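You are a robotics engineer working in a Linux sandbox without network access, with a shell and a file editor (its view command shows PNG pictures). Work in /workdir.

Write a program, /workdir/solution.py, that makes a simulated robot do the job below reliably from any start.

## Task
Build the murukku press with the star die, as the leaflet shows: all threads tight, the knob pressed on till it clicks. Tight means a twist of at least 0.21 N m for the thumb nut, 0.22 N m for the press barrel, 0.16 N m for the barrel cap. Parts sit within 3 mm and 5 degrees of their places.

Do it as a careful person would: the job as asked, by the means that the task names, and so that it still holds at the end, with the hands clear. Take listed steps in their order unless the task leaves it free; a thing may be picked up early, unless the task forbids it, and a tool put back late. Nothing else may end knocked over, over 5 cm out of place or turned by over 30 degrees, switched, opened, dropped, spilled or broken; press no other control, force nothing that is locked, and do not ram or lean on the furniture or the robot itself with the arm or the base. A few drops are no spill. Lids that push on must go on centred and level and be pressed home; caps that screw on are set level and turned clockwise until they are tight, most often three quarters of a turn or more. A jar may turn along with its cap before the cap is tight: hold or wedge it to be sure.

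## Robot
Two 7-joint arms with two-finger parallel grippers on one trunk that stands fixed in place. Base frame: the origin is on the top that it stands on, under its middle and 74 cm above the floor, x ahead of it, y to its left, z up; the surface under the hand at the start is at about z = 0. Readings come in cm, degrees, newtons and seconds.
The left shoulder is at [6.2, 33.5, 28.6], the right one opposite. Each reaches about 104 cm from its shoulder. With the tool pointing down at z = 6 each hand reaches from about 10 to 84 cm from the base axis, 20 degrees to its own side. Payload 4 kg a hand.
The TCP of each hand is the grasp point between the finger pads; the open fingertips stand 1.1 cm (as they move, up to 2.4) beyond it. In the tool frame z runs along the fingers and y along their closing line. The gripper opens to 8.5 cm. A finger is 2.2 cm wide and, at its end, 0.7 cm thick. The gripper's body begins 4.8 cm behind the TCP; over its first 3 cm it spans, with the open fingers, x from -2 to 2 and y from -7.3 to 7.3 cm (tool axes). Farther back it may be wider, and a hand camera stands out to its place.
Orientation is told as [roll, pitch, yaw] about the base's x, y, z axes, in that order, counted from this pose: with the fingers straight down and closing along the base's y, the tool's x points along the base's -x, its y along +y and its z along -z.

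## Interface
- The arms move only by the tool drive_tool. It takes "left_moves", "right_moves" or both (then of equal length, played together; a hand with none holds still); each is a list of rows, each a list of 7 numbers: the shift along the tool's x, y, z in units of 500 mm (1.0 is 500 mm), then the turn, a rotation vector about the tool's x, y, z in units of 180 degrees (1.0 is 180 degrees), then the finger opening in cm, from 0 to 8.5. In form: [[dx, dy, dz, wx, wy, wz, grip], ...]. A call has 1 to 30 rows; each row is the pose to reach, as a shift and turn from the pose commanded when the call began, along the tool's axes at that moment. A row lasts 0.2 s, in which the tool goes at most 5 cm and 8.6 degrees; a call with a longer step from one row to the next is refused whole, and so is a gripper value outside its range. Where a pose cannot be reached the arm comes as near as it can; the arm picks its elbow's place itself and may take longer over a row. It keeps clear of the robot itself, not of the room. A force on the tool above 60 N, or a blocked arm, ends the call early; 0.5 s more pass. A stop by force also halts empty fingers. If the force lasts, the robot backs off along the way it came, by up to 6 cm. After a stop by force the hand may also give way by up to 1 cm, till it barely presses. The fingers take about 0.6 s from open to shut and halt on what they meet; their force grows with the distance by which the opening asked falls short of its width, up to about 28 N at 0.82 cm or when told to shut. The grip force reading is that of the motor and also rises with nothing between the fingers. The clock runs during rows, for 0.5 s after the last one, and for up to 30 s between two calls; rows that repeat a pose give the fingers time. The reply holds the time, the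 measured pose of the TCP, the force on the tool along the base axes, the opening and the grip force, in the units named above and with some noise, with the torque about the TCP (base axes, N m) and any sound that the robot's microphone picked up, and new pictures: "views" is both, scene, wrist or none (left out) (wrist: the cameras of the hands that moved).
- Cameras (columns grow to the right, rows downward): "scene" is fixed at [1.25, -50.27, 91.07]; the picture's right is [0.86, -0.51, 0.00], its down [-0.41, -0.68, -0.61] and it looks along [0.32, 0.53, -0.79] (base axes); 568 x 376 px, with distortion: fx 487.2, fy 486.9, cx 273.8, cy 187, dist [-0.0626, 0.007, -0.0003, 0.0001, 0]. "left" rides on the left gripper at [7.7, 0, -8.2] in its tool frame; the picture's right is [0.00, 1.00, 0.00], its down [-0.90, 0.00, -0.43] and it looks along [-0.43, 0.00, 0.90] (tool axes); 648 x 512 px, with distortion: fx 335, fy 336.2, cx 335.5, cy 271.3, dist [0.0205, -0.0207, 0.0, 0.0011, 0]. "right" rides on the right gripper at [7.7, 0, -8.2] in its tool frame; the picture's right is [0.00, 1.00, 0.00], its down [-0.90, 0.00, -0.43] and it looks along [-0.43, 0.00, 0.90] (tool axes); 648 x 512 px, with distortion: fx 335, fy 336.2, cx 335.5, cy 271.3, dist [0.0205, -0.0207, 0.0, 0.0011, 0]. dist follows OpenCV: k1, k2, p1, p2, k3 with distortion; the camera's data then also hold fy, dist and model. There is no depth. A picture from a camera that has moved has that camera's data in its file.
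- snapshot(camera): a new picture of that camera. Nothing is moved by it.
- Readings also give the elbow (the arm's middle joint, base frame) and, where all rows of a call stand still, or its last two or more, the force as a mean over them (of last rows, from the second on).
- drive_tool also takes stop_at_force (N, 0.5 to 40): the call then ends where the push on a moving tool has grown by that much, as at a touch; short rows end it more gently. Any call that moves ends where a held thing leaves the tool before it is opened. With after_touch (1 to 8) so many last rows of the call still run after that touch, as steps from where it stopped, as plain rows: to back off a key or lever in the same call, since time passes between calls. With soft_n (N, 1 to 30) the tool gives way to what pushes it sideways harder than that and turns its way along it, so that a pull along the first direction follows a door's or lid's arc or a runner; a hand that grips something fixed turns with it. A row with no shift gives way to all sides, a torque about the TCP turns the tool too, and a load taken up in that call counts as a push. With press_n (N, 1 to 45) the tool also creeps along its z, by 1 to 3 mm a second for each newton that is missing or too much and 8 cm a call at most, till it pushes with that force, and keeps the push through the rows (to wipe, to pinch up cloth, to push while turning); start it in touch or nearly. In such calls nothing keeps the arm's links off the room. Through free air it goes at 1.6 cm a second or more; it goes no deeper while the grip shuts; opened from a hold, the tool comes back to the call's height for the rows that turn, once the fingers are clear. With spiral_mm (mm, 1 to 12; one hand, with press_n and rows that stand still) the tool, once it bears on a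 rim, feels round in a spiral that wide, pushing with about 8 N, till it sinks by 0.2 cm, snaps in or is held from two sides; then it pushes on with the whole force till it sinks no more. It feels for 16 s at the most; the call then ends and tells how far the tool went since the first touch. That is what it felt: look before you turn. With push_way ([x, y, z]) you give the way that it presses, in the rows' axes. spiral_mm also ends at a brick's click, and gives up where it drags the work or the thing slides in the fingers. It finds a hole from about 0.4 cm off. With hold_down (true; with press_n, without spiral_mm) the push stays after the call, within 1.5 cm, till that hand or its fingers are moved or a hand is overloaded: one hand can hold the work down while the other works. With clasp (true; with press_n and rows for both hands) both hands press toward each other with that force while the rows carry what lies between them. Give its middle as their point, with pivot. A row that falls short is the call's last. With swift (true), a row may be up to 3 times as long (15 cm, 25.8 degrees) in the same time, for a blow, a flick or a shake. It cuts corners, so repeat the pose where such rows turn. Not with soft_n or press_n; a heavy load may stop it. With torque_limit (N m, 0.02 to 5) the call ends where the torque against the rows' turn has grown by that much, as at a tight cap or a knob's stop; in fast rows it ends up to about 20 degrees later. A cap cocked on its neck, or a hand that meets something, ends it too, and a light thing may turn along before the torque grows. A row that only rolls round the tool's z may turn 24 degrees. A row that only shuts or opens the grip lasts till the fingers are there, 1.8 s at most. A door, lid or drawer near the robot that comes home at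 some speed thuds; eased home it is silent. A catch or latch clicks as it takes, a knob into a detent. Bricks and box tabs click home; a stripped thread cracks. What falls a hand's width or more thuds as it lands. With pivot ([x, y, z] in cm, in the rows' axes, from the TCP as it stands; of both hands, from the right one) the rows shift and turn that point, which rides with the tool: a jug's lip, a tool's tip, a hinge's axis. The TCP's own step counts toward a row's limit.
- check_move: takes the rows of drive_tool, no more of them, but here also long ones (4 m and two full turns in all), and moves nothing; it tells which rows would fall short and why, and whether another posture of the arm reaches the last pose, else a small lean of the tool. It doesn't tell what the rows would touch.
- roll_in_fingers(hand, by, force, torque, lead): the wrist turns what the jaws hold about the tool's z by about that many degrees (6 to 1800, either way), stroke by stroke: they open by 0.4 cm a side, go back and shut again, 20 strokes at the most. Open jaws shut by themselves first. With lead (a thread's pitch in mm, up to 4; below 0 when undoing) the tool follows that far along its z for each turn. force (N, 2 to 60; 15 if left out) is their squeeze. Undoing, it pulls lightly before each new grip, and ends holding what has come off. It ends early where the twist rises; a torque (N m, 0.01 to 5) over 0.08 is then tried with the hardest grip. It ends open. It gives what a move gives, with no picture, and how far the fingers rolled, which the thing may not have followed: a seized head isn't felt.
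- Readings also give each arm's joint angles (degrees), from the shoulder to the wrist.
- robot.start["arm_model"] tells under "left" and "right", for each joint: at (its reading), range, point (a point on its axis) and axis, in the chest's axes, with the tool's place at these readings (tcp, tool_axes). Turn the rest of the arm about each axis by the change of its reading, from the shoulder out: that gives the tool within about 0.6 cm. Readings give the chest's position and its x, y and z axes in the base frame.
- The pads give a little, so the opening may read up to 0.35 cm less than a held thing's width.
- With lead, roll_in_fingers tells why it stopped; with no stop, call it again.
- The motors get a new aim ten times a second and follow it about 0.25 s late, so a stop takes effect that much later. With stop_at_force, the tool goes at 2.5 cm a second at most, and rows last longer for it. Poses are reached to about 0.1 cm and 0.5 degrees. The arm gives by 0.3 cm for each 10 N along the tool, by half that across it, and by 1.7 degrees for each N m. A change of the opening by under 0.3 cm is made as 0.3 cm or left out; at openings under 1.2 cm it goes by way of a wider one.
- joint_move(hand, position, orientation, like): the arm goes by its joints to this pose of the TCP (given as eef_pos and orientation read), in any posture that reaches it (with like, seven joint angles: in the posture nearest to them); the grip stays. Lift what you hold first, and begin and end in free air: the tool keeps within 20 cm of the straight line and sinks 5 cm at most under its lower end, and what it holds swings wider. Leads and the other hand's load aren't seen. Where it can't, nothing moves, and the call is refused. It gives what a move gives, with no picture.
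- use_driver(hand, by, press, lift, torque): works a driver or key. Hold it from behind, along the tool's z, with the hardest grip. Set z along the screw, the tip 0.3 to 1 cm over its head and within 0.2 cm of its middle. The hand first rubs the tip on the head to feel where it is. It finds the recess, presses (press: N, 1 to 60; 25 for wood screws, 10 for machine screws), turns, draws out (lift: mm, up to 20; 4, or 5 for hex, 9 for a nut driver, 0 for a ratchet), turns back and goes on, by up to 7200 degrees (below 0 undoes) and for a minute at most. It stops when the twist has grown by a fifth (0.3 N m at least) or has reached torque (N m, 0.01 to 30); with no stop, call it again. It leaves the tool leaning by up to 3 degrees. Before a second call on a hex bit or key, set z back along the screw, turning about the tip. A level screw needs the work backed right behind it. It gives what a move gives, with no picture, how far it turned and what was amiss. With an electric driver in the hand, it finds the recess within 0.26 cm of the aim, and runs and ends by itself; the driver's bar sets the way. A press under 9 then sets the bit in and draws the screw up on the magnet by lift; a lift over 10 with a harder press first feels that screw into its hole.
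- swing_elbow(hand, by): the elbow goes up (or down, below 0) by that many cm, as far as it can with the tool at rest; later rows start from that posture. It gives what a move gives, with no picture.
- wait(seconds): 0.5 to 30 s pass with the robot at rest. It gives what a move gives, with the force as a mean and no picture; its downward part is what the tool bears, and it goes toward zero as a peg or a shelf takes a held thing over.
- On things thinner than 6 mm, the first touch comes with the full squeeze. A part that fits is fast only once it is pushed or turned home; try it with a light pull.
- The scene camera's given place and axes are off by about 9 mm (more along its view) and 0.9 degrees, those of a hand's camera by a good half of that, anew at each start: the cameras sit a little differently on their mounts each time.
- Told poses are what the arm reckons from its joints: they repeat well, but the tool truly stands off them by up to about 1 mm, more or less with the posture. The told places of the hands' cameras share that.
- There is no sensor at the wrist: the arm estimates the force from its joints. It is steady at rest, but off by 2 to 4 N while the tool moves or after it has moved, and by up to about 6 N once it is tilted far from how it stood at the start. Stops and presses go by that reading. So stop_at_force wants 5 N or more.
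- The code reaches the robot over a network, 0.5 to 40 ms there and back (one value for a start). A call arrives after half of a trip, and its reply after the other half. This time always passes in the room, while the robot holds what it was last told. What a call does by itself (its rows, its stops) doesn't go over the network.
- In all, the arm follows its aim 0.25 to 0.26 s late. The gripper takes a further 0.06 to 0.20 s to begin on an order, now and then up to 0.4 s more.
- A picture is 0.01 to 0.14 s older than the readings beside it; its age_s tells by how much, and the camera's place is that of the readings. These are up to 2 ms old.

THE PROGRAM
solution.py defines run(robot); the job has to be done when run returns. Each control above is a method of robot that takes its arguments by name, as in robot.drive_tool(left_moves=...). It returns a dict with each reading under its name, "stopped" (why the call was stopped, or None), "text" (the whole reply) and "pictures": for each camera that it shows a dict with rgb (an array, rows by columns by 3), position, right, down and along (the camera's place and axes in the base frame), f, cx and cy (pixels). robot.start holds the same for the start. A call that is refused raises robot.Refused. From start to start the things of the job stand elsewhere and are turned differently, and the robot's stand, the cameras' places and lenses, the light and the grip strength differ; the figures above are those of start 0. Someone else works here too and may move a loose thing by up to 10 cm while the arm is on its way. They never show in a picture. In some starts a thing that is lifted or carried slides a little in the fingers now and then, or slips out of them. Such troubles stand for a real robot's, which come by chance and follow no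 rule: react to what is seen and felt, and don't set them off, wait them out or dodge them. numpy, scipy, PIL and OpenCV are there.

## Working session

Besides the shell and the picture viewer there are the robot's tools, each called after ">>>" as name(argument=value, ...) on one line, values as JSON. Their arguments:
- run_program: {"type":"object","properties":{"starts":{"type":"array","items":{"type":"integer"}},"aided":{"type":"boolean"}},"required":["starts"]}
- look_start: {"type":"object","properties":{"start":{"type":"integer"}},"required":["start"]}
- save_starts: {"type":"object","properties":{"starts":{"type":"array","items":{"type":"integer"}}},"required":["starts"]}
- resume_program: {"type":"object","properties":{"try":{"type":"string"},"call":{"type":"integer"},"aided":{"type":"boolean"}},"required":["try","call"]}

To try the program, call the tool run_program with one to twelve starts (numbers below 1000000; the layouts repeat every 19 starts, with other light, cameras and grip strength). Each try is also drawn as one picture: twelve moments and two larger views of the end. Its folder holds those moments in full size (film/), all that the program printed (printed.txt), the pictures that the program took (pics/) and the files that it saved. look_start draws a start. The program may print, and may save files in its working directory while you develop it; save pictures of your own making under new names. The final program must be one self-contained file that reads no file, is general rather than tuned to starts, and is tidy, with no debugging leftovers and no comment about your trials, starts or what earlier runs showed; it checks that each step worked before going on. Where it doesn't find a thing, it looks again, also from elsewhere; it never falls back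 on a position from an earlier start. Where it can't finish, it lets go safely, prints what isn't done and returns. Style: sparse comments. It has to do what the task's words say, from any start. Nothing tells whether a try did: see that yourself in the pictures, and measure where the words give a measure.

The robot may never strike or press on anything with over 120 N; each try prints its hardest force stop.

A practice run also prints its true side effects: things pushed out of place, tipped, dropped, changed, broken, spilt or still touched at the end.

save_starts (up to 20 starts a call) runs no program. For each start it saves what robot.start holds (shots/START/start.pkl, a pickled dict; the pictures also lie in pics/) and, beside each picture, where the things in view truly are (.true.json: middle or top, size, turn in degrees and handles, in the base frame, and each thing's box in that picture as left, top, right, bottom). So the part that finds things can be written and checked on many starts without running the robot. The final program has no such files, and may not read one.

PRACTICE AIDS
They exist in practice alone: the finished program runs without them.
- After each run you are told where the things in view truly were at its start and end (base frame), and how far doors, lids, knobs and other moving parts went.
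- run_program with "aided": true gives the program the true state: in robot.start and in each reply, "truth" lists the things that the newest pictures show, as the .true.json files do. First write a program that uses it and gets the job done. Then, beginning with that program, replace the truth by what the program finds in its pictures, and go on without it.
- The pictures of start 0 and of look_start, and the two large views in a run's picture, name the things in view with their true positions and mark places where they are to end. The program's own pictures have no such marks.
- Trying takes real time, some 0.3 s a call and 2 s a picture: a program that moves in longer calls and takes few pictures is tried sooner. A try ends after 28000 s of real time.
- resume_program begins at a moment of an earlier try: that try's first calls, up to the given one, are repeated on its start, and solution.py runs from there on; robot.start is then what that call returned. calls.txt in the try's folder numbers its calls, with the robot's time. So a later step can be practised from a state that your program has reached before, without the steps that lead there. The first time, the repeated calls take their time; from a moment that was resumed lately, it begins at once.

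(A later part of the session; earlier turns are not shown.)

```bash
cd /workdir && cat src/e_room.py && sed -n 1,300p src/f_job.py
```

```text
# ---------------------------------------------------------------- ways through the room

def upright(p, camera):
    """The tool pointing down at p, with its camera toward that bearing."""
    return Pose(p, spin(Z, camera + 180) @ DOWN)


class Clutter(Thing):
    """Large patches that are neither bare table nor a known thing."""
    HEIGHT = 8.5

    def __init__(self, chart, patches):
        super().__init__(None, Pose())
        self.chart, self.gaps = chart, chart.gaps(patches)

    def distance(self, points, radii=0.0):
        return np.hypot(self.chart.read(self.gaps, points), np.maximum(points[..., 2] - self.HEIGHT, 0)) - radii


class Room:
    """What the arms have to keep clear of."""

    def __init__(self, arms):
        self.arms, self.things, self.floor = arms, list(MAST), 0.0
        self.chance = np.random.default_rng(0)

    def other(self, arm):
        return self.arms[arm is self.arms[0]]

    def clearance(self, balls, skip=()):
        """For each set of balls, the least gap to the things that stand in the room."""
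        gaps = [thing.distance(balls[..., :3], balls[..., 3]).min(-1)
                for thing in self.things if thing.pose and thing not in skip]
        return np.min(gaps, 0)

    def arm_clearance(self, arm, q, gap=None, skip=(), beside=None):
        """The same for an arm in many postures, also to the other arm as it stands or in the posture beside."""
        other = self.other(arm)
        balls = arm.balls(q, gap)
        links = balls[..., 3] > 4.1
        balls[..., 3] += links
        stout = balls[:, balls[0, :, 3] > 1.4]
        theirs = other.balls((other.joints if beside is None else beside)[None])[0]
        hand = balls[:, :-10]
        return np.min([self.clearance(balls, skip), gap_between(stout, theirs[theirs[:, 3] > 0.9]) - 1.5,
                       other.column.distance(balls[..., :3], balls[..., 3]).min(-1) - 0.7,
                       arm.column.distance(hand[..., :3], hand[..., 3]).min(-1) - 0.7,
                       (stout[..., 2] - stout[..., 3]).min(-1)], 0)

    def hand_clearance(self, tool, gaps, skip):
        balls = np.vstack([carried(hand_balls(gap), tool.p[None], tool.R[None]) for gap in gaps])
        return self.clearance(balls, skip).min() if (balls[..., 2] - balls[..., 3]).min() > 0.08 else -1

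    def approach(self, arm, contact, shifts, gaps, skip=(), start=None, rolling=False, beside=None):
        """The best posture from which the tool can go straight to contact and leave it by each of the shifts.

        Returns (cost in seconds, posture at the end of the first shift), or None.
        """
        if self.hand_clearance(contact, gaps, skip) < 0.2:
            return None
        options, beside = [], self.other(arm).parking if beside is None else beside
        for q in arm.chain.solve(contact):
            ways = [arm.chain.follow(q, shift) for shift in shifts]
            if rolling:
                ways += [arm.chain.follow(q, 0 * Z, roll) for roll in (-90, 180)]
            if any(way is None for way in ways[:len(shifts)]):
                continue
            postures = np.vstack([way for way in ways if way is not None])
            room = self.arm_clearance(arm, postures, gaps[0], skip, beside).min()
            if room > 0.2:
                doubt = (12 * max(0, 1.5 - room) + max(0, 20 - arm.chain.slack(postures).min()) / 3
                         + 8 * sum(way is None for way in ways))
                time = np.abs(ways[0][-1] - (arm.joints if start is None else start)).max() / 20
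                options.append((doubt + time + abs(q[2]) / 5, ways[0][-1]))
                if doubt < 4:
                    break
        return best(options)

    def leeway(self, arm, a, b):
        """The least gap that arm and load keep on the way of the joints from a to b."""
        count = int((np.abs(b - a) / [2, 2, 3, 3, 5, 4, 8]).max()) + 2
        q = np.linspace(a, b, count)
        p, R, _, _ = arm.chain.forward(q)
        gaps = np.minimum(self.arm_clearance(arm, q), p[:, 2] - 2.4 - self.floor)
        if arm.load:
            cloud = arm.hold(arm.load.shape.cloud)
            balls = carried(np.c_[cloud, np.full(len(cloud), 0.3)], p, R)
            for rest in (self.clearance(balls), balls[..., 2].min(-1),
                         *(each.column.distance(balls[..., :3], 0.3).min(-1) for each in self.arms)):
                gaps = np.minimum(gaps, rest)
        return gaps.min()

    def route(self, arm, goal):
        """Postures that lead to the goal posture, as low and direct as the room allows; None if none do."""
        start, chain, known = arm.joints, arm.chain, {}
        top = max(chain.pose(start).p[2], chain.pose(goal).p[2])

        def raised(q, height, aside=0 * X):
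            pose = chain.pose(q)
            if height < pose.p[2] + 1:
                return []
            q, reached = chain.converge(q[None], pose + Z * (height - pose.p[2]) + aside, 12, STEADY_ELBOW)
            return [q[0]] if reached[0] and chain.slack(q[0]) > 3 else []

        def candidates(tries):
            yield []
            for extra in (0, 5, 11, 19, 30):
                up, down = raised(start, top + extra), raised(goal, top + extra)
                yield from (up, down, up + down)
            for _ in range(tries):
                levels, aside = top + self.chance.choice([0, 5, 11, 19], 3), self.chance.normal(0, [4, 4, 0], (3, 3))
                middle = (start + goal) / 2 + self.chance.normal(0, [20, 8, 20, 8, 15, 8, 30])
                between = raised(middle, levels[1] + 5, aside[1] * 2) if self.chance.random() < 0.5 else []
                yield raised(start, levels[0], aside[0]) + between + raised(goal, levels[2], aside[2])

        def leeway(a, b):
            key = a.tobytes(), b.tobytes()
            if key not in known:
                known[key] = self.leeway(arm, a, b)
            return known[key]

        ends = min(leeway(start, start), max(leeway(goal, goal), 0.3))
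        for margin, tries in ((1.5, 20), (0.7, 60), (0.3, 100)):
            for vias in candidates(tries):
                if all(leeway(a, b) > min(margin, ends - 0.2) for a, b in zip([start] + vias, vias + [goal])):
                    return vias + [goal]
        return None


# ---------------------------------------------------------------- the job

STANDOFF, HOVER, LIKELY = 8.0, 2.5, 0.55
LOOSE, IN_HAND, ON_SEAT = (2, 2, 1, 15, 15, 10), (0.3, 0.03, 0.3, 0.5, 5, 2), (0.08, 0.08, 0.2, 1.5, 1.5, 0.5)


class Scout:
    """Gets the arms about and finds out where things are."""

    def __init__(self, robot):
        self.robot, self.readings = robot, dict(robot.start)
        self.arms = [Arm(robot, side, self.readings) for side in HANDS]
        self.room = Room(self.arms)
        self.stand, self.rest = Thing(STAND, None, 'wood'), Thing(DIE_REST)
        self.leaflet = Thing(LEAFLET, None, 'pale')
        self.steps = leaflet_steps(self.stand)
        self.parts = [step.part for step in self.steps]
        self.yoke, self.die = self.parts[0], self.parts[3]
        self.press = [self.stand]
        self.room.things += [self.stand, self.rest, self.leaflet, *self.parts]
        self.chart, self.elbow_room = Chart((38, 0), (58, 82), 0.5), None
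        self.setbacks = 0

    def travel(self, arm, q, goal=None):
        other = self.room.other(arm)
        if other.parking is not None and not other.parked and not other.load and q is not arm.parking:
            self.park(other)
        route = self.room.route(arm, q)
        if route is None:
            raise Trouble('there is no free way')
        for stop in route:
            if arm.swing(stop, goal if stop is q else None)['stopped']:
                raise Trouble(self.readings['stopped'])

    def visit(self, arm, goal):
        for q in arm.chain.solve(goal):
            if self.room.arm_clearance(arm, q[None], beside=self.room.other(arm).parking)[0] > 2:
                self.travel(arm, q, goal)
                return True
        return False

    def park(self, arm):
        self.travel(arm, arm.parking)
        arm.parked = True

    def choose_parking(self, arm):
        for degrees in (60, 40, 20, 0, -20):
            out = degrees * arm.outward
            for q in arm.chain.solve(upright(arm.column.pose(spin(Z, out) @ [31, 0, 48]), out))[:1]:
                if self.room.clearance(arm.balls(q[None], 8.5))[0] > 3.5:
                    return q
        return arm.joints

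    def price(self, arm, option, *rest, extra=0.0):
        """Adds the cost of changing hands, and after setbacks some chance, so that other ways get tried."""
        return option and (option[0] + extra + 10 * arm.parked + self.room.chance.uniform(0, 4 * self.setbacks),
                           arm, option[1], *rest)

    def look(self, arm):
        arm.call('wait', seconds=0.5)
        return self.view(self.robot.snapshot(camera=arm.side)['pictures'][arm.side], arm)

    def view(self, picture, arm):
        other = self.room.other(arm)
        columns = [[*each.column.pose.p[:2], z, 5] for each in self.arms for z in range(2, 33, 4)]
        view = View(picture, arm, np.vstack([other.balls(other.joints[None])[0],
                                             arm.chain.links(arm.joints[None])[0], columns]))
        self.screen([view])
        return view

    def screen(self, views):
        for view in views:
            view.mask(MAST + [self.leaflet] * bool(self.leaflet.pose))

    def sweep(self, x, height):
        """Pictures of the whole table from high up."""
        views, self.room.floor = [], 26
        for arm in sorted(self.arms, key=lambda arm: arm.outward * arm.pose.p[1]):
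            if arm.aim.p[2] < 34 and arm.parking is None:
                arm.drive(arm.aim + Z * (34 - arm.aim.p[2]))
            for y, camera in ((26, -90), (24, 0), (16, 90)):
                if self.visit(arm, upright([x, y * arm.outward, height], camera * arm.outward)):
                    views.append(self.look(arm))
            if len(views) < 4 and arm.parking is None:
                self.visit(arm, upright([38, 30 * arm.outward, 48], 0))
        return views

    def survey(self):
        views = []
        for x, height in ((38, 45), (46, 40), (30, 42)):
            views += self.sweep(x, height)
            if self.find_stand(views) and self.find_leaflet(views):
                break
        else:
            raise Trouble('the stand or the leaflet is not to be seen')
        self.room.floor = 13
        for arm in self.arms:
            arm.parking = self.choose_parking(arm)
        for arm in sorted(self.arms, key=lambda arm: arm is not views[-1].arm):
            out = bearing(self.stand.pose.p - arm.chain.shoulder)
            for camera in sorted((-90, 0, 90), key=lambda degrees: -degrees * arm.joints[6]):
                if self.visit(arm, upright(self.stand.pose.p + Z * 21, out - camera)):
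                    views.append(self.look(arm))
        self.take_stock(views)
        self.room.floor = 0

    def take_stock(self, views):
        self.stand.pose = fit(views, self.stand, 1.5, arms=self.arms)
        self.screen(views)
        self.find_parts(views)
        self.map_table(views)

    def find_stand(self, views):
        found = best((-score, pose) for score, pose in self.chart.search(views, self.stand, Pose()))
        if found:
            self.stand.pose = found[1]
            self.stand.pose = fit(views, self.stand, 3.3, arms=self.arms)
            self.screen(views)
        return found and likeness(views, self.stand) > 0.65

    def find_leaflet(self, views):
        """Also sets a wall where the table ends behind the leaflet."""
        found = best((-score, pose) for score, pose in self.chart.leaflet(views)
                     if score > 0.45 and angle((pose.p - self.stand.pose.p)[:2], pose.R[:2, 0]) < 60)
        if not found:
            return False
        foot = Pose(found[1].p * [1, 1, 0], spin(Z, bearing(found[1].R[:, 0])))
        self.leaflet.pose = fit(views, self.leaflet.at(found[1]))
        self.screen(views)
        table = foot.local(self.chart.points[self.bare_table(views)])[:, 0]
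        back = foot @ Pose(X * LEAFLET_DEPTH, spin(Y, -100))
        wall = foot @ Pose(X * max(LEAFLET_DEPTH, np.percentile(table, 99.8)))
        self.room.things += [Thing(LEAFLET, back + back.R[:, 0] * -3.4), Thing(WALL, wall)]
        return True

    def bare_table(self, views):
        values, weights = self.chart.layers(views, 'table', 0.2)
        return ((values > 0.5) & (weights > 0)).any(0)

    def map_table(self, views):
        known = np.min([thing.distance(self.chart.points + Z * 0.5)
                        for thing in (self.stand, self.rest, *self.parts) if thing.pose], 0) < 2
        usable = self.bare_table(views) | known
        unknown = ~usable & (self.chart.layers(views, 'table', 0.2)[1] > 0).any(0)
        self.room.things.append(Clutter(self.chart, self.chart.gaps(self.chart.gaps(~unknown) > 5) <= 5))
        self.elbow_room = self.chart.gaps(self.chart.gaps(usable) > 1)

    def others(self, part):
        return [thing for thing in (self.stand, self.rest, *self.parts) if thing.pose and thing is not part]

    def vacant(self, part, pose):
        """Whether the part could be there without sinking into the table or into another thing."""
        core = pose(part.shape.cloud - part.shape.normals * 0.14)
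        return core[:, 2].min() > -0.15 and all(other.shape.holds(other.pose.local(core)).mean() < 0.1
                                                for other in self.others(part))

    def find_parts(self, views):
        chart, found = Chart(self.stand.pose.p, (48, 48)), []
        for part in {part.shape: part for part in self.parts}.values():
            found += [(*option, part.shape) for option in chart.search(views, part, part.rests[0], 4, self.press)]
        for score, pose, shape in sorted(found, key=lambda option: -option[0]):
            part = next((part for part in self.parts if part.shape is shape and not part.pose), None)
            if part and score > LIKELY and self.vacant(part, pose):
                part.pose = pose
        self.find_rest(views, chart)

    def find_rest(self, views, chart):
        found = best((-score, pose) for score, pose in chart.search(views, self.rest, Pose(), 3, self.press)
                     if score > 0.5 and self.stand.distance(pose.p[None])[0] > 2)
        if found:
            flipped = self.die.pose and found[1].local(self.die.pose.p)[0] > 0
            self.rest.pose = found[1] @ Pose(R=spin(Z, 180 * bool(flipped)))

    def choose(self, part, found):
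        """Takes the likeliest of these (likeness, pose) as the place of the part."""
        found = best((-score, pose) for score, pose in found if score > LIKELY and self.vacant(part, pose))
        part.pose = found and found[1]
        return bool(found)

    def still_there(self, view, part, within):
        """Sets the part's pose right by the picture and tells whether it is about where it was."""
        before, others = part.pose, self.others(part)
        pose = fit([view], part, 0.45, others=others)
        found = [(likeness([view], part.at(pose), others), pose)]
        part.near = part.middle
        if found[0][0] < LIKELY + 0.1:
            rest = before + part.middle * [-1, -1, 0]
            found += Chart(part.middle, (14, 14), 0.2).search([view], part, rest, 3, others)
        if not self.choose(part, found):
            return False
        part.pose = part.nearest(part.pose, before)
        return apart(part.pose.p, before.p) < within and np.linalg.norm(turn_vector(part.pose.R @ before.R.T)) < 8

    def peer(self, target, distance, views):
        """Takes a picture of that place from another side than those of the views."""
        for leans in ([0 * X], spin(Z, np.arange(0, 360, 60))[:, :, 0] * 22):
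            options = []
            for lean, camera, arm in itertools.product(leans, range(0, 360, 45), self.arms):
                tool = Pose(target, turn(lean)) @ upright(Z * distance, camera)
                if all(apart(tool(CAMERA_MOUNT), view.camera.p) > 10 for view in views):
                    options.append(self.price(arm, self.room.approach(arm, tool, [Z * 2], [8.5])))
            if best(options):
                _, arm, q = best(options)
                self.travel(arm, q)
                return [self.look(arm)]
        return []

    def seek(self, views, step, near, span):
        """Searches the pictures for the part as it may have fallen: on the table, on the press or on its seat."""
        part, others = step.part, self.others(step.part)
        chart, over_press = Chart(near, (span, span)), Chart(self.stand.pose.p, (13, 13))
        resting = [option for rest in part.rests for option in chart.search(views, part, rest, 3, others)]
        perched = [option for rest in part.rests for level in (1.4, POST_TOP + 1.5)
                   for option in over_press.search(views, part, rest + Z * level, 2, others)]
        guesses = [pose for score, pose in resting + perched if score > 0.2]
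        guesses += [step.seat(height) for height in {step.home, step.stop, step.entry}]
        loose = [fit(views, part.at(pose), 0.7, LOOSE, others) for pose in guesses]
        return self.choose(part, resting + [(likeness(views, part.at(pose), others) - 0.04, pose) for pose in loose])

    def hunt(self, step):
        """Looks for a part that is not where it was, first near by and then over the whole table."""
        near = self.stand.pose.p if step.part.near is None else step.part.near
        self.room.floor, views = 13, []
        try:
            for _ in range(3):
                views += self.peer(near * [1, 1, 0], 27 + 2 * self.setbacks, views)
            if not (views and self.seek(views, step, near, 25)):
                views += self.sweep(38, 45)
                if not self.seek(views, step, self.stand.pose.p, 55):
                    raise Trouble('it is not to be seen')
        finally:
            self.room.floor = 0


class Planner(Scout):
    """Chooses hands, grasps and places. Options are tuples that begin with a cost in seconds."""
    able = ()

    def grasps(self, part, pose, lean):
        """Grasps from above that leave room for the hand, each with the fingers' gaps before and after."""
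        tilt = 90 * round(pose.tilt / 90)
        for slant, azimuth in itertools.product({tilt - lean, tilt + lean}, part.azimuths):
            tool = pose @ part.grasp(azimuth, slant)
            if abs(tool.R[2, 1]) < 0.55 and tool.axis[2] < -0.6:
                for share, spare in itertools.product((1, 0.6, 0.2), (2, 1)):
                    grasp, gaps = part.grasp(azimuth, slant, share), (min(8.5, part.width + spare), part.width)
                    if self.room.hand_clearance(pose @ grasp, gaps, [part]) > 0.3 * spare:
                        yield grasp, gaps
                        break

    def picks(self, part, pose, arms, lean):
        """Ways to take the part, as (cost, arm, posture, pose of the part, grasp, gaps)."""
        poses = [pose] + [part.flipped(pose)] * part.two_way
        for pose in (pose for pose in poses if pose.tilt < 135 or not part.two_way):
            for (grasp, gaps), arm in itertools.product(self.grasps(part, pose, lean), arms):
                tool = pose @ grasp
                option = self.room.approach(arm, tool, [-tool.axis * STANDOFF, Z * 4], gaps, [part])
                if option:
                    yield self.price(arm, option, pose, grasp, gaps, extra=30 * abs(tool.R[2, 1]))

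    def at_seat(self, arm, step, grasp):
        """The best posture over the seat, with the part held that way."""
        turns = range(0, 360, 30) if step.part.shape.round else (0, 180)
        rise = Z * (step.entry + HOVER - step.stop)
        return best(self.room.approach(arm, step.seat(step.stop) @ Pose(R=spin(Z, degrees)) @ grasp,
                                       [rise, rise + Z * 3], [step.part.width + 2], [step.part, *self.press],
                                       rolling=step.lead > 0) for degrees in turns)

    def free_spots(self, part, arms):
        """Clear places on the table within easy reach of one of the arms, the best first."""
        points = self.chart.points[::6, ::6].reshape(-1, 3)
        radius = apart(part.shape.cloud, 0 * X).max()
        balls = np.stack([np.c_[points + Z * z, np.full(len(points), radius + 4)] for z in (1, 8)], 1)
        room = np.minimum(self.room.clearance(balls, [part]) + 4, self.chart.read(self.elbow_room, points) - radius)
        handy = np.any([np.abs(apart(points, arm.chain.shoulder) - 47) < 15 for arm in arms], 0) & (room > 2)
        for thing in (MAST[0], *(arm.column for arm in self.arms)):
            handy &= apart(points, thing.pose.p) > 20
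        cost = (apart(points, part.middle if part.pose else part.near) + 0.5 * apart(points, self.stand.pose.p)
                + 6 * np.maximum(0, 6 - room))
        spots = []
        for point in points[handy][np.argsort(cost[handy])]:
            if all(apart(point, spot) > 7 for spot in spots):
                spots.append(point)
        return spots

    def at_spot(self, arm, part, grasp, stance, takers, start=None):
        """Where to set the part down so that one of the takers can get at it, as (cost, posture, pose)."""
        spots = self.free_spots(part, takers)
        for group in (spots[:3], spots[3:9]):
            options = []
            for (rank, spot), degrees in itertools.product(enumerate(group), range(0, 360, 40)):
                pose = Pose(spot, spin(Z, degrees)) @ stance
                tool = pose @ grasp + Z * 0.3
                option = self.room.approach(arm, tool, [Z * 3, -tool.axis * STANDOFF],
                                            [part.width + 1.5, part.width], [part], start)
                if option:
                    options.append((option[0] + rank, option[1], pose))
            for option in sorted(options, key=lambda option: option[0])[:30]:
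```

```bash
cd /workdir && sed -n 300,620p src/f_job.py; cat dev/wrap.py dev/nonuts.py
```

```text
            for option in sorted(options, key=lambda option: option[0])[:30]:
                if any(self.picks(part, option[2], takers, 0)):
                    return option
        return None

    def meeting(self, giver, part, hold):
        """Where the other hand can take the part by its top, as (cost, giver's posture, taker's posture, grasp)."""
        taker, gaps = self.room.other(giver), (part.width + 1.2, part.width)
        hand = np.vstack([hand_balls(gap) for gap in gaps])

        def closeness(grasp):
            tool = hold @ grasp
            return -gap_between(carried(hand, tool.p[None], tool.R[None]), hand)[0]

        grasps = [grasp for grasp in sorted(map(part.grasp, part.azimuths), key=closeness)[:2] if closeness(grasp) < 0]
        lean = angle(hold.axis, -Z) / 2
        places = [np.array([x, y, z]) for x in (26, 35, 44, 53) for y in range(-24, 25, 12) for z in (9, 15, 23, 33)]
        costs = [apart(place, giver.pose.p) / 10 + place[2] + max(0, 20 - apart(place, self.stand.pose.p))
                 for place in places]
        options = []
        for cost, place in sorted(zip(costs, places), key=lambda option: option[0]):
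            for heading, roll in itertools.product((-130, -90, -50), range(0, 360, 90)):
                R = spin(Z, heading * giver.outward) @ spin(Y, -lean) @ DOWN @ spin(Z, roll)
                tool = Pose(place - R @ hold(part.shape.middle), R)
                if (tool @ hold).axis[2] < -0.2:
                    continue
                given = self.room.approach(giver, tool, [0 * Z, -tool.axis * STANDOFF], gaps, [part])
                for grasp in grasps if given else ():
                    theirs = tool @ hold @ grasp
                    back = giver.chain.follow(given[1], -tool.axis * STANDOFF)[-1]
                    taken = self.room.approach(taker, theirs, [-theirs.axis * STANDOFF], gaps, [part], beside=back)
                    if taken:
                        options.append((cost + given[0] + taken[0], given[1], taken[1], grasp))
            if len(options) > 8:
                break
        return best(options)

    def plan(self, step):
        """How to take the part, as (cost, arm, posture, pose of the part, grasp, gaps)."""
        part, found = step.part, None
        seats = {arm: self.at_seat(arm, step, part.grasp()) for arm in self.arms}
        self.able = [arm for arm in self.arms if seats[arm]]
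        for lean in (0, 20, 40):
            relays, options = 0, [found]
            for cost, arm, *way in sorted(self.picks(part, part.pose, self.arms, lean), key=lambda option: option[0]):
                q, pose, grasp, _ = way
                if pose.tilt > 45:
                    then = seats[self.room.other(arm)] or (40,)
                elif lean == 0 and seats[arm]:
                    then = seats[arm]
                else:
                    relays += 1
                    then = relays <= 3 and self.at_spot(arm, part, grasp, part.resting(pose.R), self.able, q)
                    cost += 30
                options.append(then and (cost + then[0] + lean / 4, arm, *way))
            found = best(options)
            if found and found[0] < 45:
                break
        if not found:
            raise Trouble('no hand can get at it')
        return found


class Job(Planner):
    """Handles the parts."""

    def fetch(self, step):
        """Returns the arm that now holds the part by its top."""
        part = step.part
        for _ in range(6):
            if not part.pose:
                self.hunt(step)
            _, arm, q, part.pose, grasp, gaps = self.plan(step)
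            self.travel(arm, q)
            if self.still_there(self.look(arm), part, 0.8) and self.pick(arm, part, grasp, gaps[0]):
                if angle(arm.hold.axis, -Z) > 45:
                    arm = self.hand_over(arm)
                if arm in self.able and angle(arm.hold.axis, -Z) < 12:
                    return arm
                self.put_down(arm, self.able)
        raise Trouble('it could not be taken')

    def pick(self, arm, part, grasp, opening):
        tool = part.pose @ grasp
        arm.drive(tool + tool.axis * (2 - STANDOFF), opening)
        if arm.drive(tool, step=0.5, stop_at_force=10)['stopped']:
            part.lose(part.middle)
        if not part.pose or not self.still_there(self.look(arm), part, 0.35):
            self.withdraw(arm, opening, STANDOFF)
            return False
        self.close_on(arm, part, part.pose)
        arm.stance = part.resting(part.pose.R)
        part.lose(part.middle)
        arm.drive(arm.aim + Z * 3.5, step=1.5)
        self.check_grip(arm)
        return True

    def close_on(self, arm, part, pose):
        arm.drive(grip=0)
        if abs(arm.gap - part.width) > 0.3:
            part.lose(pose.p)
            raise Trouble('the fingers missed it')
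        hold = arm.pose.inverse() @ pose
        arm.load, arm.hold = part, hold + Y * -hold(Z * part.pinch)[1]

    def check_grip(self, arm):
        arm.load.near = arm.pose.p
        if abs(arm.gap - arm.load.width) > 0.4:
            raise Trouble('it slipped from the fingers')

    def check_hold(self, arm, view):
        """Sees how the part now sits in the fingers; returns how sure that is."""
        part, options, pad = arm.load, [], Pose(Z * 1.5)
        self.check_grip(arm)
        for x, z, lean in ((0, 0, 0), (0, 0.4, 0), (0.3, 0, 0), (-0.3, 0, 0), (0, 0.1, 8), (0, 0.1, -8)):
            guess = view.tool @ pad @ Pose([x, 0, z], spin(Y, lean)) @ pad.inverse() @ arm.hold
            pose = fit([view], part.at(guess), 0.35, IN_HAND, axes=view.tool.R)
            options.append((0.04 * bool(options) - likeness([view], part.at(pose)), pose))
        doubt, pose = best(options)
        arm.hold = view.tool.inverse() @ pose
        return -doubt

    def withdraw(self, arm, opening, distance):
        """Lets go and backs off along the fingers."""
        if abs(opening - arm.grip) > 0.2:
            arm.drive(grip=opening)
        arm.load = None
        arm.drive(arm.aim + arm.aim.axis * -distance, step=1.5)
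        arm.drive(grip=8.5)

    def hand_over(self, giver):
        """The other hand takes the part by its top; returns that arm."""
        part, taker = giver.load, self.room.other(giver)
        found = self.meeting(giver, part, giver.hold)
        if not found:
            raise Trouble('there is no room for both hands')
        _, given, taken, grasp = found
        self.travel(giver, given)
        self.travel(taker, taken)
        self.check_hold(giver, self.look(giver))
        pose = giver.pose @ giver.hold
        tool = pose @ grasp
        taker.drive(tool + tool.axis * (1 - STANDOFF), part.width + 1.2)
        if taker.drive(tool, step=0.5, stop_at_force=10)['stopped']:
            raise Trouble('the hands are in each other\'s way')
        self.check_grip(giver)
        self.close_on(taker, part, pose)
        taker.stance = Pose()
        self.withdraw(giver, part.width + 1.2, STANDOFF)
        self.check_grip(taker)
        return taker

    def put_down(self, arm, takers):
        part = arm.load
        found = self.at_spot(arm, part, arm.hold.inverse(), arm.stance, takers)
        if not found:
            raise Trouble('there is no place to put it down')
        _, q, pose = found
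        self.travel(arm, q)
        self.check_hold(arm, self.look(arm))
        tool = part.nearest(pose, arm.aim @ arm.hold) @ arm.hold.inverse()
        arm.drive(tool + Z * 1.0, step=1.5)
        arm.drive(tool + Z * -0.25, step=0.12, stop_at_force=7)
        self.check_grip(arm)
        arm.drive(arm.pose + Z * 0.03)
        self.withdraw(arm, part.width + 1.5, STANDOFF)
        part.pose = pose

    def locate_base(self, view, step, held=()):
        """The pose of the step's base as this hand sees it."""
        others = [*held, *(thing for thing in self.press if thing is not step.base)]
        return fit([view], step.base, 0.25, (0.1, 0.1, 0.01, 0.01, 0.01, 0.2), others)

    def lower(self, arm, step):
        """Brings the held part onto its seat; returns the pose of the base."""
        part = step.part
        found = self.at_seat(arm, step, arm.hold.inverse())
        if not found:
            raise Trouble('the seat is out of reach')
        self.travel(arm, found[1])

        def down():
            self.check_grip(arm)
            return (arm.pose @ arm.hold).p[2] < step.stop + 0.3

        for _ in range(3):
            view = self.look(arm)
            if self.check_hold(arm, view) < 0.45:
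                raise Trouble('it does not sit right in the fingers')
            base = self.locate_base(view, step, [part.at(view.tool @ arm.hold)])
            tool = part.nearest(step.seat(0, base), arm.aim @ arm.hold) @ arm.hold.inverse()
            arm.drive(tool + Z * (step.entry + 0.7), step=1)
            arm.drive(tool + Z * (min(step.stop, step.home + 1) - 0.25 - step.clicks), step=0.12, stop_at_force=7)
            if not down():
                arm.drive(dwell=3, press_n=10, spiral_mm=3)
            if down():
                return base
            arm.drive(arm.aim + Z * (step.entry + HOVER - (arm.aim @ arm.hold).p[2]), step=1)
        raise Trouble('it does not go on')

    def reach_seat(self, step):
        """Sets open fingers round a part that is on its seat already; returns the arm and the pose of the base."""
        part = step.part
        found = best(self.price(arm, self.at_seat(arm, step, part.grasp())) for arm in self.arms)
        if not found:
            raise Trouble('the seat is out of reach')
        _, arm, q = found
        self.travel(arm, q)
        base = self.locate_base(self.look(arm), step, [part])
        tool = upright(step.seat(part.pose.p[2] + part.grasp().p[2], base).p, bearing(arm.aim.R[:, 0]))
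        arm.drive(grip=part.width + 1.5)
        if arm.drive(tool, step=0.5, stop_at_force=10)['stopped']:
            raise Trouble('the fingers cannot get round it')
        return arm, base

    def tighten(self, arm, step, base):
        """Screws the part down until the twist is reached twice running."""
        part, stops = step.part, 0
        tool = step.seat(step.home + 0.3 + part.grasp().p[2], base)
        arm.drive(grip=part.width + 0.9)
        arm.load = None
        for _ in range(int((step.stop - step.home) * 5 / step.lead) + 5):
            arm.drive(upright(tool.p, bearing(arm.aim.R[:, 0])), step=0.5)
            why = arm.call('roll_in_fingers', hand=arm.side, by=720, torque=step.torque, lead=step.lead)['stopped'] or ''
            arm.aim, arm.grip = arm.pose, arm.gap
            if 'hold nothing' in why:
                raise Trouble('it fell off')
            stops = stops + 1 if 'torque asked' in why or 'too hard' in why else 0
            if stops > 1:
                return
        raise Trouble('it does not come tight')

    def press_home(self, arm):
        """Pushes until the click, harder each time."""
        arm.drive(grip=0)
        clicked = any('click' in (arm.drive(dwell=12, press_n=force).get('heard') or '') for force in (20, 32, 45))
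        arm.drive(arm.pose + Z * 0.05)
        return clicked

    def confirm(self, arm, step, base):
        """Lets go, and sees whether the part sits where it belongs."""
        part = step.part
        top = max(thing.pose(thing.shape.cloud)[:, 2].max() for thing in (*self.press, part.at(step.seat(step.stop))))
        self.withdraw(arm, max(arm.grip, part.width + 1.2), top + 5.5 - arm.aim.p[2])
        view = self.look(arm)
        seen = part.at(fit([view], part.at(step.seat(step.home, base)), 0.25, ON_SEAT, self.press))
        pose = step.base.pose @ base.inverse() @ seen.pose
        if likeness([view], seen, self.press) < 0.5 or not step.sits(pose, step.home):
            raise Trouble('it is not seen in its place')
        part.pose = pose

    def mount(self, step):
        part = step.part
        if not part.pose:
            self.hunt(step)
        if step.sits(part.pose, step.home) and step.fastened == step.fastens:
            return
        if step.fastens and step.sits(part.pose, step.stop):
            arm, base = self.reach_seat(step)
        else:
            arm = self.fetch(step)
            base = self.lower(arm, step)
        part.lose(arm.pose.p)
        step.fastened = False
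        if step.lead:
            self.tighten(arm, step, base)
        elif step.clicks:
            self.press_home(arm)
        step.fastened = step.fastens
        self.confirm(arm, step, base)

    def free_hands(self):
        """Backs the empty hands off, then puts down what is still held."""
        for arm in sorted(self.arms, key=lambda arm: bool(arm.load)):
            part = arm.load
            if part:
                part.lose(arm.pose.p)
                if abs(arm.gap - part.width) < 0.4:
                    with contextlib.suppress(Trouble, self.robot.Refused):
                        self.put_down(arm, self.arms)
            if arm.grip < 8.4:
                part = arm.load
                if part:
                    part.lose(arm.pose.p)
                self.withdraw(arm, max(arm.gap + 1, part.width + 1 if part else 0), STANDOFF)

    def build(self):
        self.survey()
        for step in self.steps:
            part = step.part
            for self.setbacks in range(6):
                try:
                    self.mount(step)
                    break
                except (Trouble, self.robot.Refused) as trouble:
                    print(f'{part.name}: {trouble}')
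                    self.free_hands()
            else:
                raise Trouble(f'the {part.name} could not be fitted')
            level = Pose([*part.pose.p[:2], step.home], spin(Z, bearing(part.pose.R[:, 0])))
            part.pose = level if part is self.yoke else step.seat(step.home)
            self.press.append(part)


def run(robot):
    job = Job(robot)
    try:
        job.build()
        print('The press is built.')
    except (Trouble, robot.Refused) as trouble:
        missing = ', '.join(part.name for part in job.parts if part not in job.press)
        print(f'Stopped: {trouble}. Not fitted: {missing}.')
    with contextlib.suppress(Trouble, robot.Refused):
        for arm in job.arms:
            if arm.parking is not None and not arm.parked:
                job.park(arm)


# dev logging
import pickle, time, sys, builtins
np.set_printoptions(precision=2, suppress=True, linewidth=400, legacy='1.25')
_T0 = time.time(); _log = open('log.txt', 'w'); _n = [0]; _job = [None]
def L(*a): builtins.print(*a, file=_log, flush=True)
def print(*a): builtins.print(*a); L('PRINT', *a)
def _ps(P): return f'{P.p} {turn_vector(P.R).round()}' if P else 'None'
_call = Arm.call
def call(self, control, **k):
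    o = _call(self, control, **k); h = self.side
    if control != 'wait':
        opt = {a: b for a, b in k.items() if a not in ('left_moves', 'right_moves', 'hand', 'like', 'orientation', 'position')}
        L(f"  t{o['t']} r{time.time()-_T0:.0f} {h[0]} {control[:5]} {opt or ''}", self.read('eef_pos'), self.read('orientation'), 'F', self.read('force'), 'g', self.gap, self.joints.round().astype(int), o['stopped'] or '',
          {a: b for a, b in o.items() if not a.startswith(('left', 'right', 'chest', 'stopped')) and a not in ('t', 'text', 'pictures', 'truth') and b} or '')
    return o
Arm.call = call
class _Spy:
    def __init__(s, r): s.r = r; s.truth = None
    def __getattr__(s, k): return getattr(s.r, k)
    def snapshot(s, **k):
        o = s.r.snapshot(**k); s.truth = o.get('truth'); return o
_look = Job.look
def look(self, arm):
    v = _look(self, arm); _n[0] += 1; who = sys._getframe(1).f_code.co_name; step = getattr(self, 'step', None)
    pic = dict(v.picture); pic['rgb'] = cv2.imencode('.png', pic['rgb'])[1]
    pickle.dump(dict(pic=pic, side=arm.side, rd={k: x for k, x in self.readings.items() if k not in ('pictures', 'text', 'truth')}, truth=self.robot.truth, eye=arm.eye, who=who,
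                     step=self.parts.index(step.part) if step else -1, hold=arm.load and (arm.hold.p, arm.hold.R), press=[self.parts.index(p) for p in self.press[1:]], eyes=[a.eye for a in self.arms],
                     things=[t.pose and (t.pose.p, t.pose.R) for t in (self.stand, self.leaflet, self.rest, *self.parts)]), open(f'v{_n[0]:03d}.pkl', 'wb'))
    L(f'look {_n[0]} {who}', [(t['centre'], t['tilt']) for t in self.robot.truth or [] if step and step.part.name[-3:] in t['name'][-4:] and 'noodle' not in t['name']])
    return v
Job.look = look
def _trace(name, after):
    f = getattr(Job, name)
    def g(self, *a):
        r = f(self, *a); L(name, *after(self, r, *a)); return r
    setattr(Job, name, g)
_trace('survey', lambda s, r: (_ps(s.stand.pose), [(p.name, p.pose and p.middle[:2].tolist()) for p in s.parts if not p.pose], _ps(s.rest.pose), _ps(s.leaflet.pose)))
_trace('still_there', lambda s, r, v, p, *a: (r, p.pose and p.middle, p.pose and round(p.pose.tilt), p.pose and round(likeness([v], p, s.others(p)), 2)))
_trace('seek', lambda s, r, v, st, *a: (r, st.part.pose and st.part.middle, st.part.pose and round(st.part.pose.tilt), st.part.pose and round(likeness(v, st.part, s.others(st.part)), 2)))
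_trace('lower', lambda s, r, arm, st: ('base moved', r.p - st.base.pose.p, 'bottom', (arm.pose @ arm.hold).p, 'seat', st.seat(st.stop, r).p))
_trace('press_home', lambda s, r, arm: (r,))
_like = likeness
def likeness(views, thing, others=()):
    r = _like(views, thing, others)
    if sys._getframe(1).f_code.co_name == 'confirm': L('confirm', thing.name, thing.pose.p, round(thing.pose.tilt, 1), round(r, 2))
    return r
_ch = Job.check_hold
def check_hold(self, arm, view):
    a = arm.hold; r = _ch(self, arm, view); b = arm.hold; m = Z * arm.load.pinch
    L('hold', arm.load.name, b(m) - a(m), turn_vector(b.R @ a.R.T).round(1), round(r, 2)); return r
Job.check_hold = check_hold
_mount = Job.mount
def mount(self, step):
    self.step = step; L('=====', step.part.name); _job[0] = self
    if time.time() - _T0 > LIMIT: raise SystemExit('dev time limit')
    _mount(self, step)
Job.mount = mount
LIMIT = 7000
_run = run
def run(robot):
    try: _run(_Spy(robot))
    except SystemExit as e: print(e)
LIMIT = 2700
_survey2 = Job.survey
def survey(self):
    _survey2(self); self.steps[1:3] = []
Job.survey = survey
```

```bash
cd /workdir && ls runs | tail -12; ls runs/011_start0 | head -30; cut -c1-220 runs/011_start0/log.txt; tail -5 runs/011_start0/calls.txt | cut -c1-400
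```

```text
010_start18
010_start3
010_start7
010_start9
011_start0
011_start15
011_start16
011_start18
011_start23
011_start3
011_start7
011_start8
calls.txt
film
film.png
log.txt
pics
printed.txt
solution.py
v001.pkl
v002.pkl
v003.pkl
v004.pkl
v005.pkl
v006.pkl
v007.pkl
v008.pkl
v009.pkl
  t4.1 r7 l joint  [38.   26.05 45.04] [-0.1 -0.1 90.1] F [ 0.4 -0.4 -1.4] g 8.51 [ 14   2   2  78   0 100  78]  
look 1 sweep []
  t10.6 r16 l joint  [38.02 23.99 44.99] [  0.    0.  179.8] F [-0.1 -0.1 -0.7] g 8.51 [ 18   3   3  77   0 100 -15]  
look 2 sweep []
  t17.6 r26 l joint  [37.99 16.02 44.99] [ -0.1   0.2 -90.1] F [ 0.3  0.3 -1. ] g 8.51 [  30    7    2   72    0  100 -117]  
look 3 sweep []
  t25.1 r38 l joint  [37.98 30.   48.03] [   0.3    0.1 -179.9] F [-0.4  0.3 -0.7] g 8.51 [ 11   2   6  72  -1 105  -5]  
  t26.1 r39 r drive  [ 44.78 -30.9   34.1 ] [ 0.1 -0.1 -0.2] F [ 0.3  1.8 -0.9] g 8.51 [-48  37 -92  87  37  94 138]  
  t30.8 r47 r joint  [ 37.99 -25.99  45.01] [ -0.2   0.  -89.9] F [ 0.3 -0.7 -0.5] g 8.51 [  6   3  -6  77   0 100  78]  
look 4 sweep []
  t37.4 r57 r joint  [ 38.02 -24.02  44.92] [  0.1   0.  179.9] F [-0.3 -1.  -1.5] g 8.51 [ 11   3  -5  77   0 100 -16]  
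look 5 sweep []
  t44.4 r69 r joint  [ 38.01 -16.02  45.02] [ 0.1  0.1 89.9] F [0.8 0.9 0.5] g 8.51 [  24    8   -5   72    1  100 -118]  
look 6 sweep []
  t54.1 r88 l joint  [21.44 59.87 48.01] [   0.2    0.  -119.8] F [-0.2 -0.1 -0.4] g 8.51 [-23   0  38  75   0 105   1]  
  t65.4 r106 r joint  [ 38.95 -10.06  20.97] [ -0.1   0.  -55.4] F [ 0.1  1.8 -0.3] g 8.51 [ 36  19   1 103   0  58  90]  
look 7 survey []
  t71.8 r120 r joint  [ 38.96 -10.02  21.  ] [  -0.2    0.  -145. ] F [1.  0.8 0.5] g 8.51 [ 35  19   1 103  -1  58   1]  
look 8 survey []
  t78.2 r132 r joint  [ 38.96 -10.04  21.05] [ -0.2  -0.1 125.1] F [ 0.2 -1.4 -0.6] g 8.51 [ 36  18   2 103  -1  58 -89]  
look 9 survey []
  t84.5 r145 r joint  [ 21.49 -59.85  48.04] [  0.    0.2 119.9] F [ 0.2  0.9 -0.5] g 8.51 [-45   0  16  74   0 105   0]  
PRINT Stopped: it found no way there; nothing moved. Not fitted: yoke, thumb nut, thumb nut, star die, barrel, plunger, cap, knob.
27 72.8 s snapshot
28 78.2 s joint_move
29 79.2 s wait
30 79.2 s snapshot
31 84.5 s joint_move
```

```bash
cd /workdir && for s in 3 8 15 18; do echo "--- $s"; grep -n -B6 -m1 "no way" runs/011_start$s/log.txt | cut -c1-200; done
```

```text
--- 3
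77-  t177.1 r381 r drive {'stop_at_force': 10} [ 40.96 -27.57   3.78] [  -0.1   -0.2 -152. ] F [ 1.2  0.6 -0.1] g 6.88 [  8  34  -1 124   1  23  19]  
78-look 22 pick [([41.0, -27.6, 2.4], 90)]
79-still_there True [ 40.94 -27.61   2.42] 90 0.61
80-  t180.3 r390 r drive  [ 40.97 -27.6    3.81] [   0.    -0.2 -152. ] F [1.1 1.  0.4] g 4.76 [  8  33   0 124   1  23  19]  
81-  t181.5 r394 r drive  [ 40.95 -27.56   7.34] [   0.1   -0.2 -152. ] F [ 0.8  0.3 -3.9] g 4.76 [  8  28  -1 122   1  30  18]  
82-  t184.2 r402 r joint  [ 40.93 -27.54  21.03] [   0.    -0.2 -152.1] F [ 0.8 -0.3 -4.1] g 4.76 [  8  13  -1 111   0  56  19]  
83:PRINT barrel: it found no way there; nothing moved
--- 8
80-  t200.9 r450 l drive  [ 20.37 -23.72   9.8 ] [-0.2  0.  55.9] F [-0.6 -0.3 -0.5] g 6.83 [75 48 -1 72  1 59 48]  
81-  t203.8 r456 l drive {'stop_at_force': 10} [ 20.34 -23.71   3.79] [-0.2  0.  55.9] F [0.  0.3 0.1] g 6.83 [75 53 -1 75  1 52 47]  
82-look 22 pick [([20.4, -23.7, 2.4], 90)]
83-still_there True [ 20.37 -23.76   2.4 ] 90 0.65
84-  t206.8 r464 l drive  [ 20.34 -23.7    3.78] [-0.2  0.  55.9] F [-0.1  0.2  0. ] g 4.79 [75 53 -1 75  1 52 47]  
85-  t207.9 r467 l drive  [ 20.38 -23.67   7.29] [-0.2  0.  55.9] F [-0.8 -1.  -4.3] g 4.79 [75 50 -1 74  2 56 47]  
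86:PRINT barrel: it found no way there; nothing moved
--- 15
88-  t195.7 r438 r drive {'stop_at_force': 10} [22.    0.3   3.78] [  15.    -0.1 -107. ] F [ 0.1  0.7 -1.4] g 6.92 [ 76  36  -1 122  35  28 -35]  
89-look 26 pick [([22.3, 0.2, 2.4], 90)]
90-still_there True [22.3   0.2   2.42] 90 0.56
91-  t199.0 r448 r drive  [22.02  0.31  3.78] [  15.    -0.1 -107. ] F [-0.4  0.7 -1. ] g 4.73 [ 76  36  -1 122  35  28 -35]  
92-  t200.1 r451 r drive  [22.01  0.22  7.29] [  15.    -0.1 -107. ] F [-0.9  0.2 -4.2] g 4.73 [ 74  31  -4 120  32  34 -31]  
93-  t201.9 r458 r joint  [22.07  0.23 10.03] [  15.    -0.1 -107. ] F [-0.3  0.2 -5.4] g 4.73 [ 72  27  -6 119  29  39 -28]  
94:PRINT barrel: it found no way there; nothing moved
--- 18
81-  t194.8 r437 l drive {'stop_at_force': 10} [  2.42 -11.52   3.71] [ 14.9   0.1 116.5] F [-0.4 -3.   0.6] g 6.88 [ 83  39  -2 113 -30  25   5]  
82-look 22 pick [([2.1, -11.7, 2.4], 90)]
83-still_there True [  2.05 -11.61   2.38] 90 0.63
84-  t197.8 r446 l drive  [  2.4  -11.5    3.72] [ 14.9   0.1 116.4] F [-0.4 -3.4  0.8] g 4.71 [ 83  39  -2 113 -30  25   5]  
85-  t199.1 r450 l drive  [  2.41 -11.53   7.24] [ 14.8   0.1 116.5] F [ 0.7 -3.4 -1.6] g 4.71 [ 86  34   1 112 -29  31   3]  
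86-  t202.6 r463 l joint  [  2.34 -11.49  21.04] [ 15.    0.  116.5] F [-1.2 -2.2 -1.5] g 4.71 [ 86  20   1 102 -18  53 -11]  
87:PRINT barrel: it found no way there; nothing moved
```

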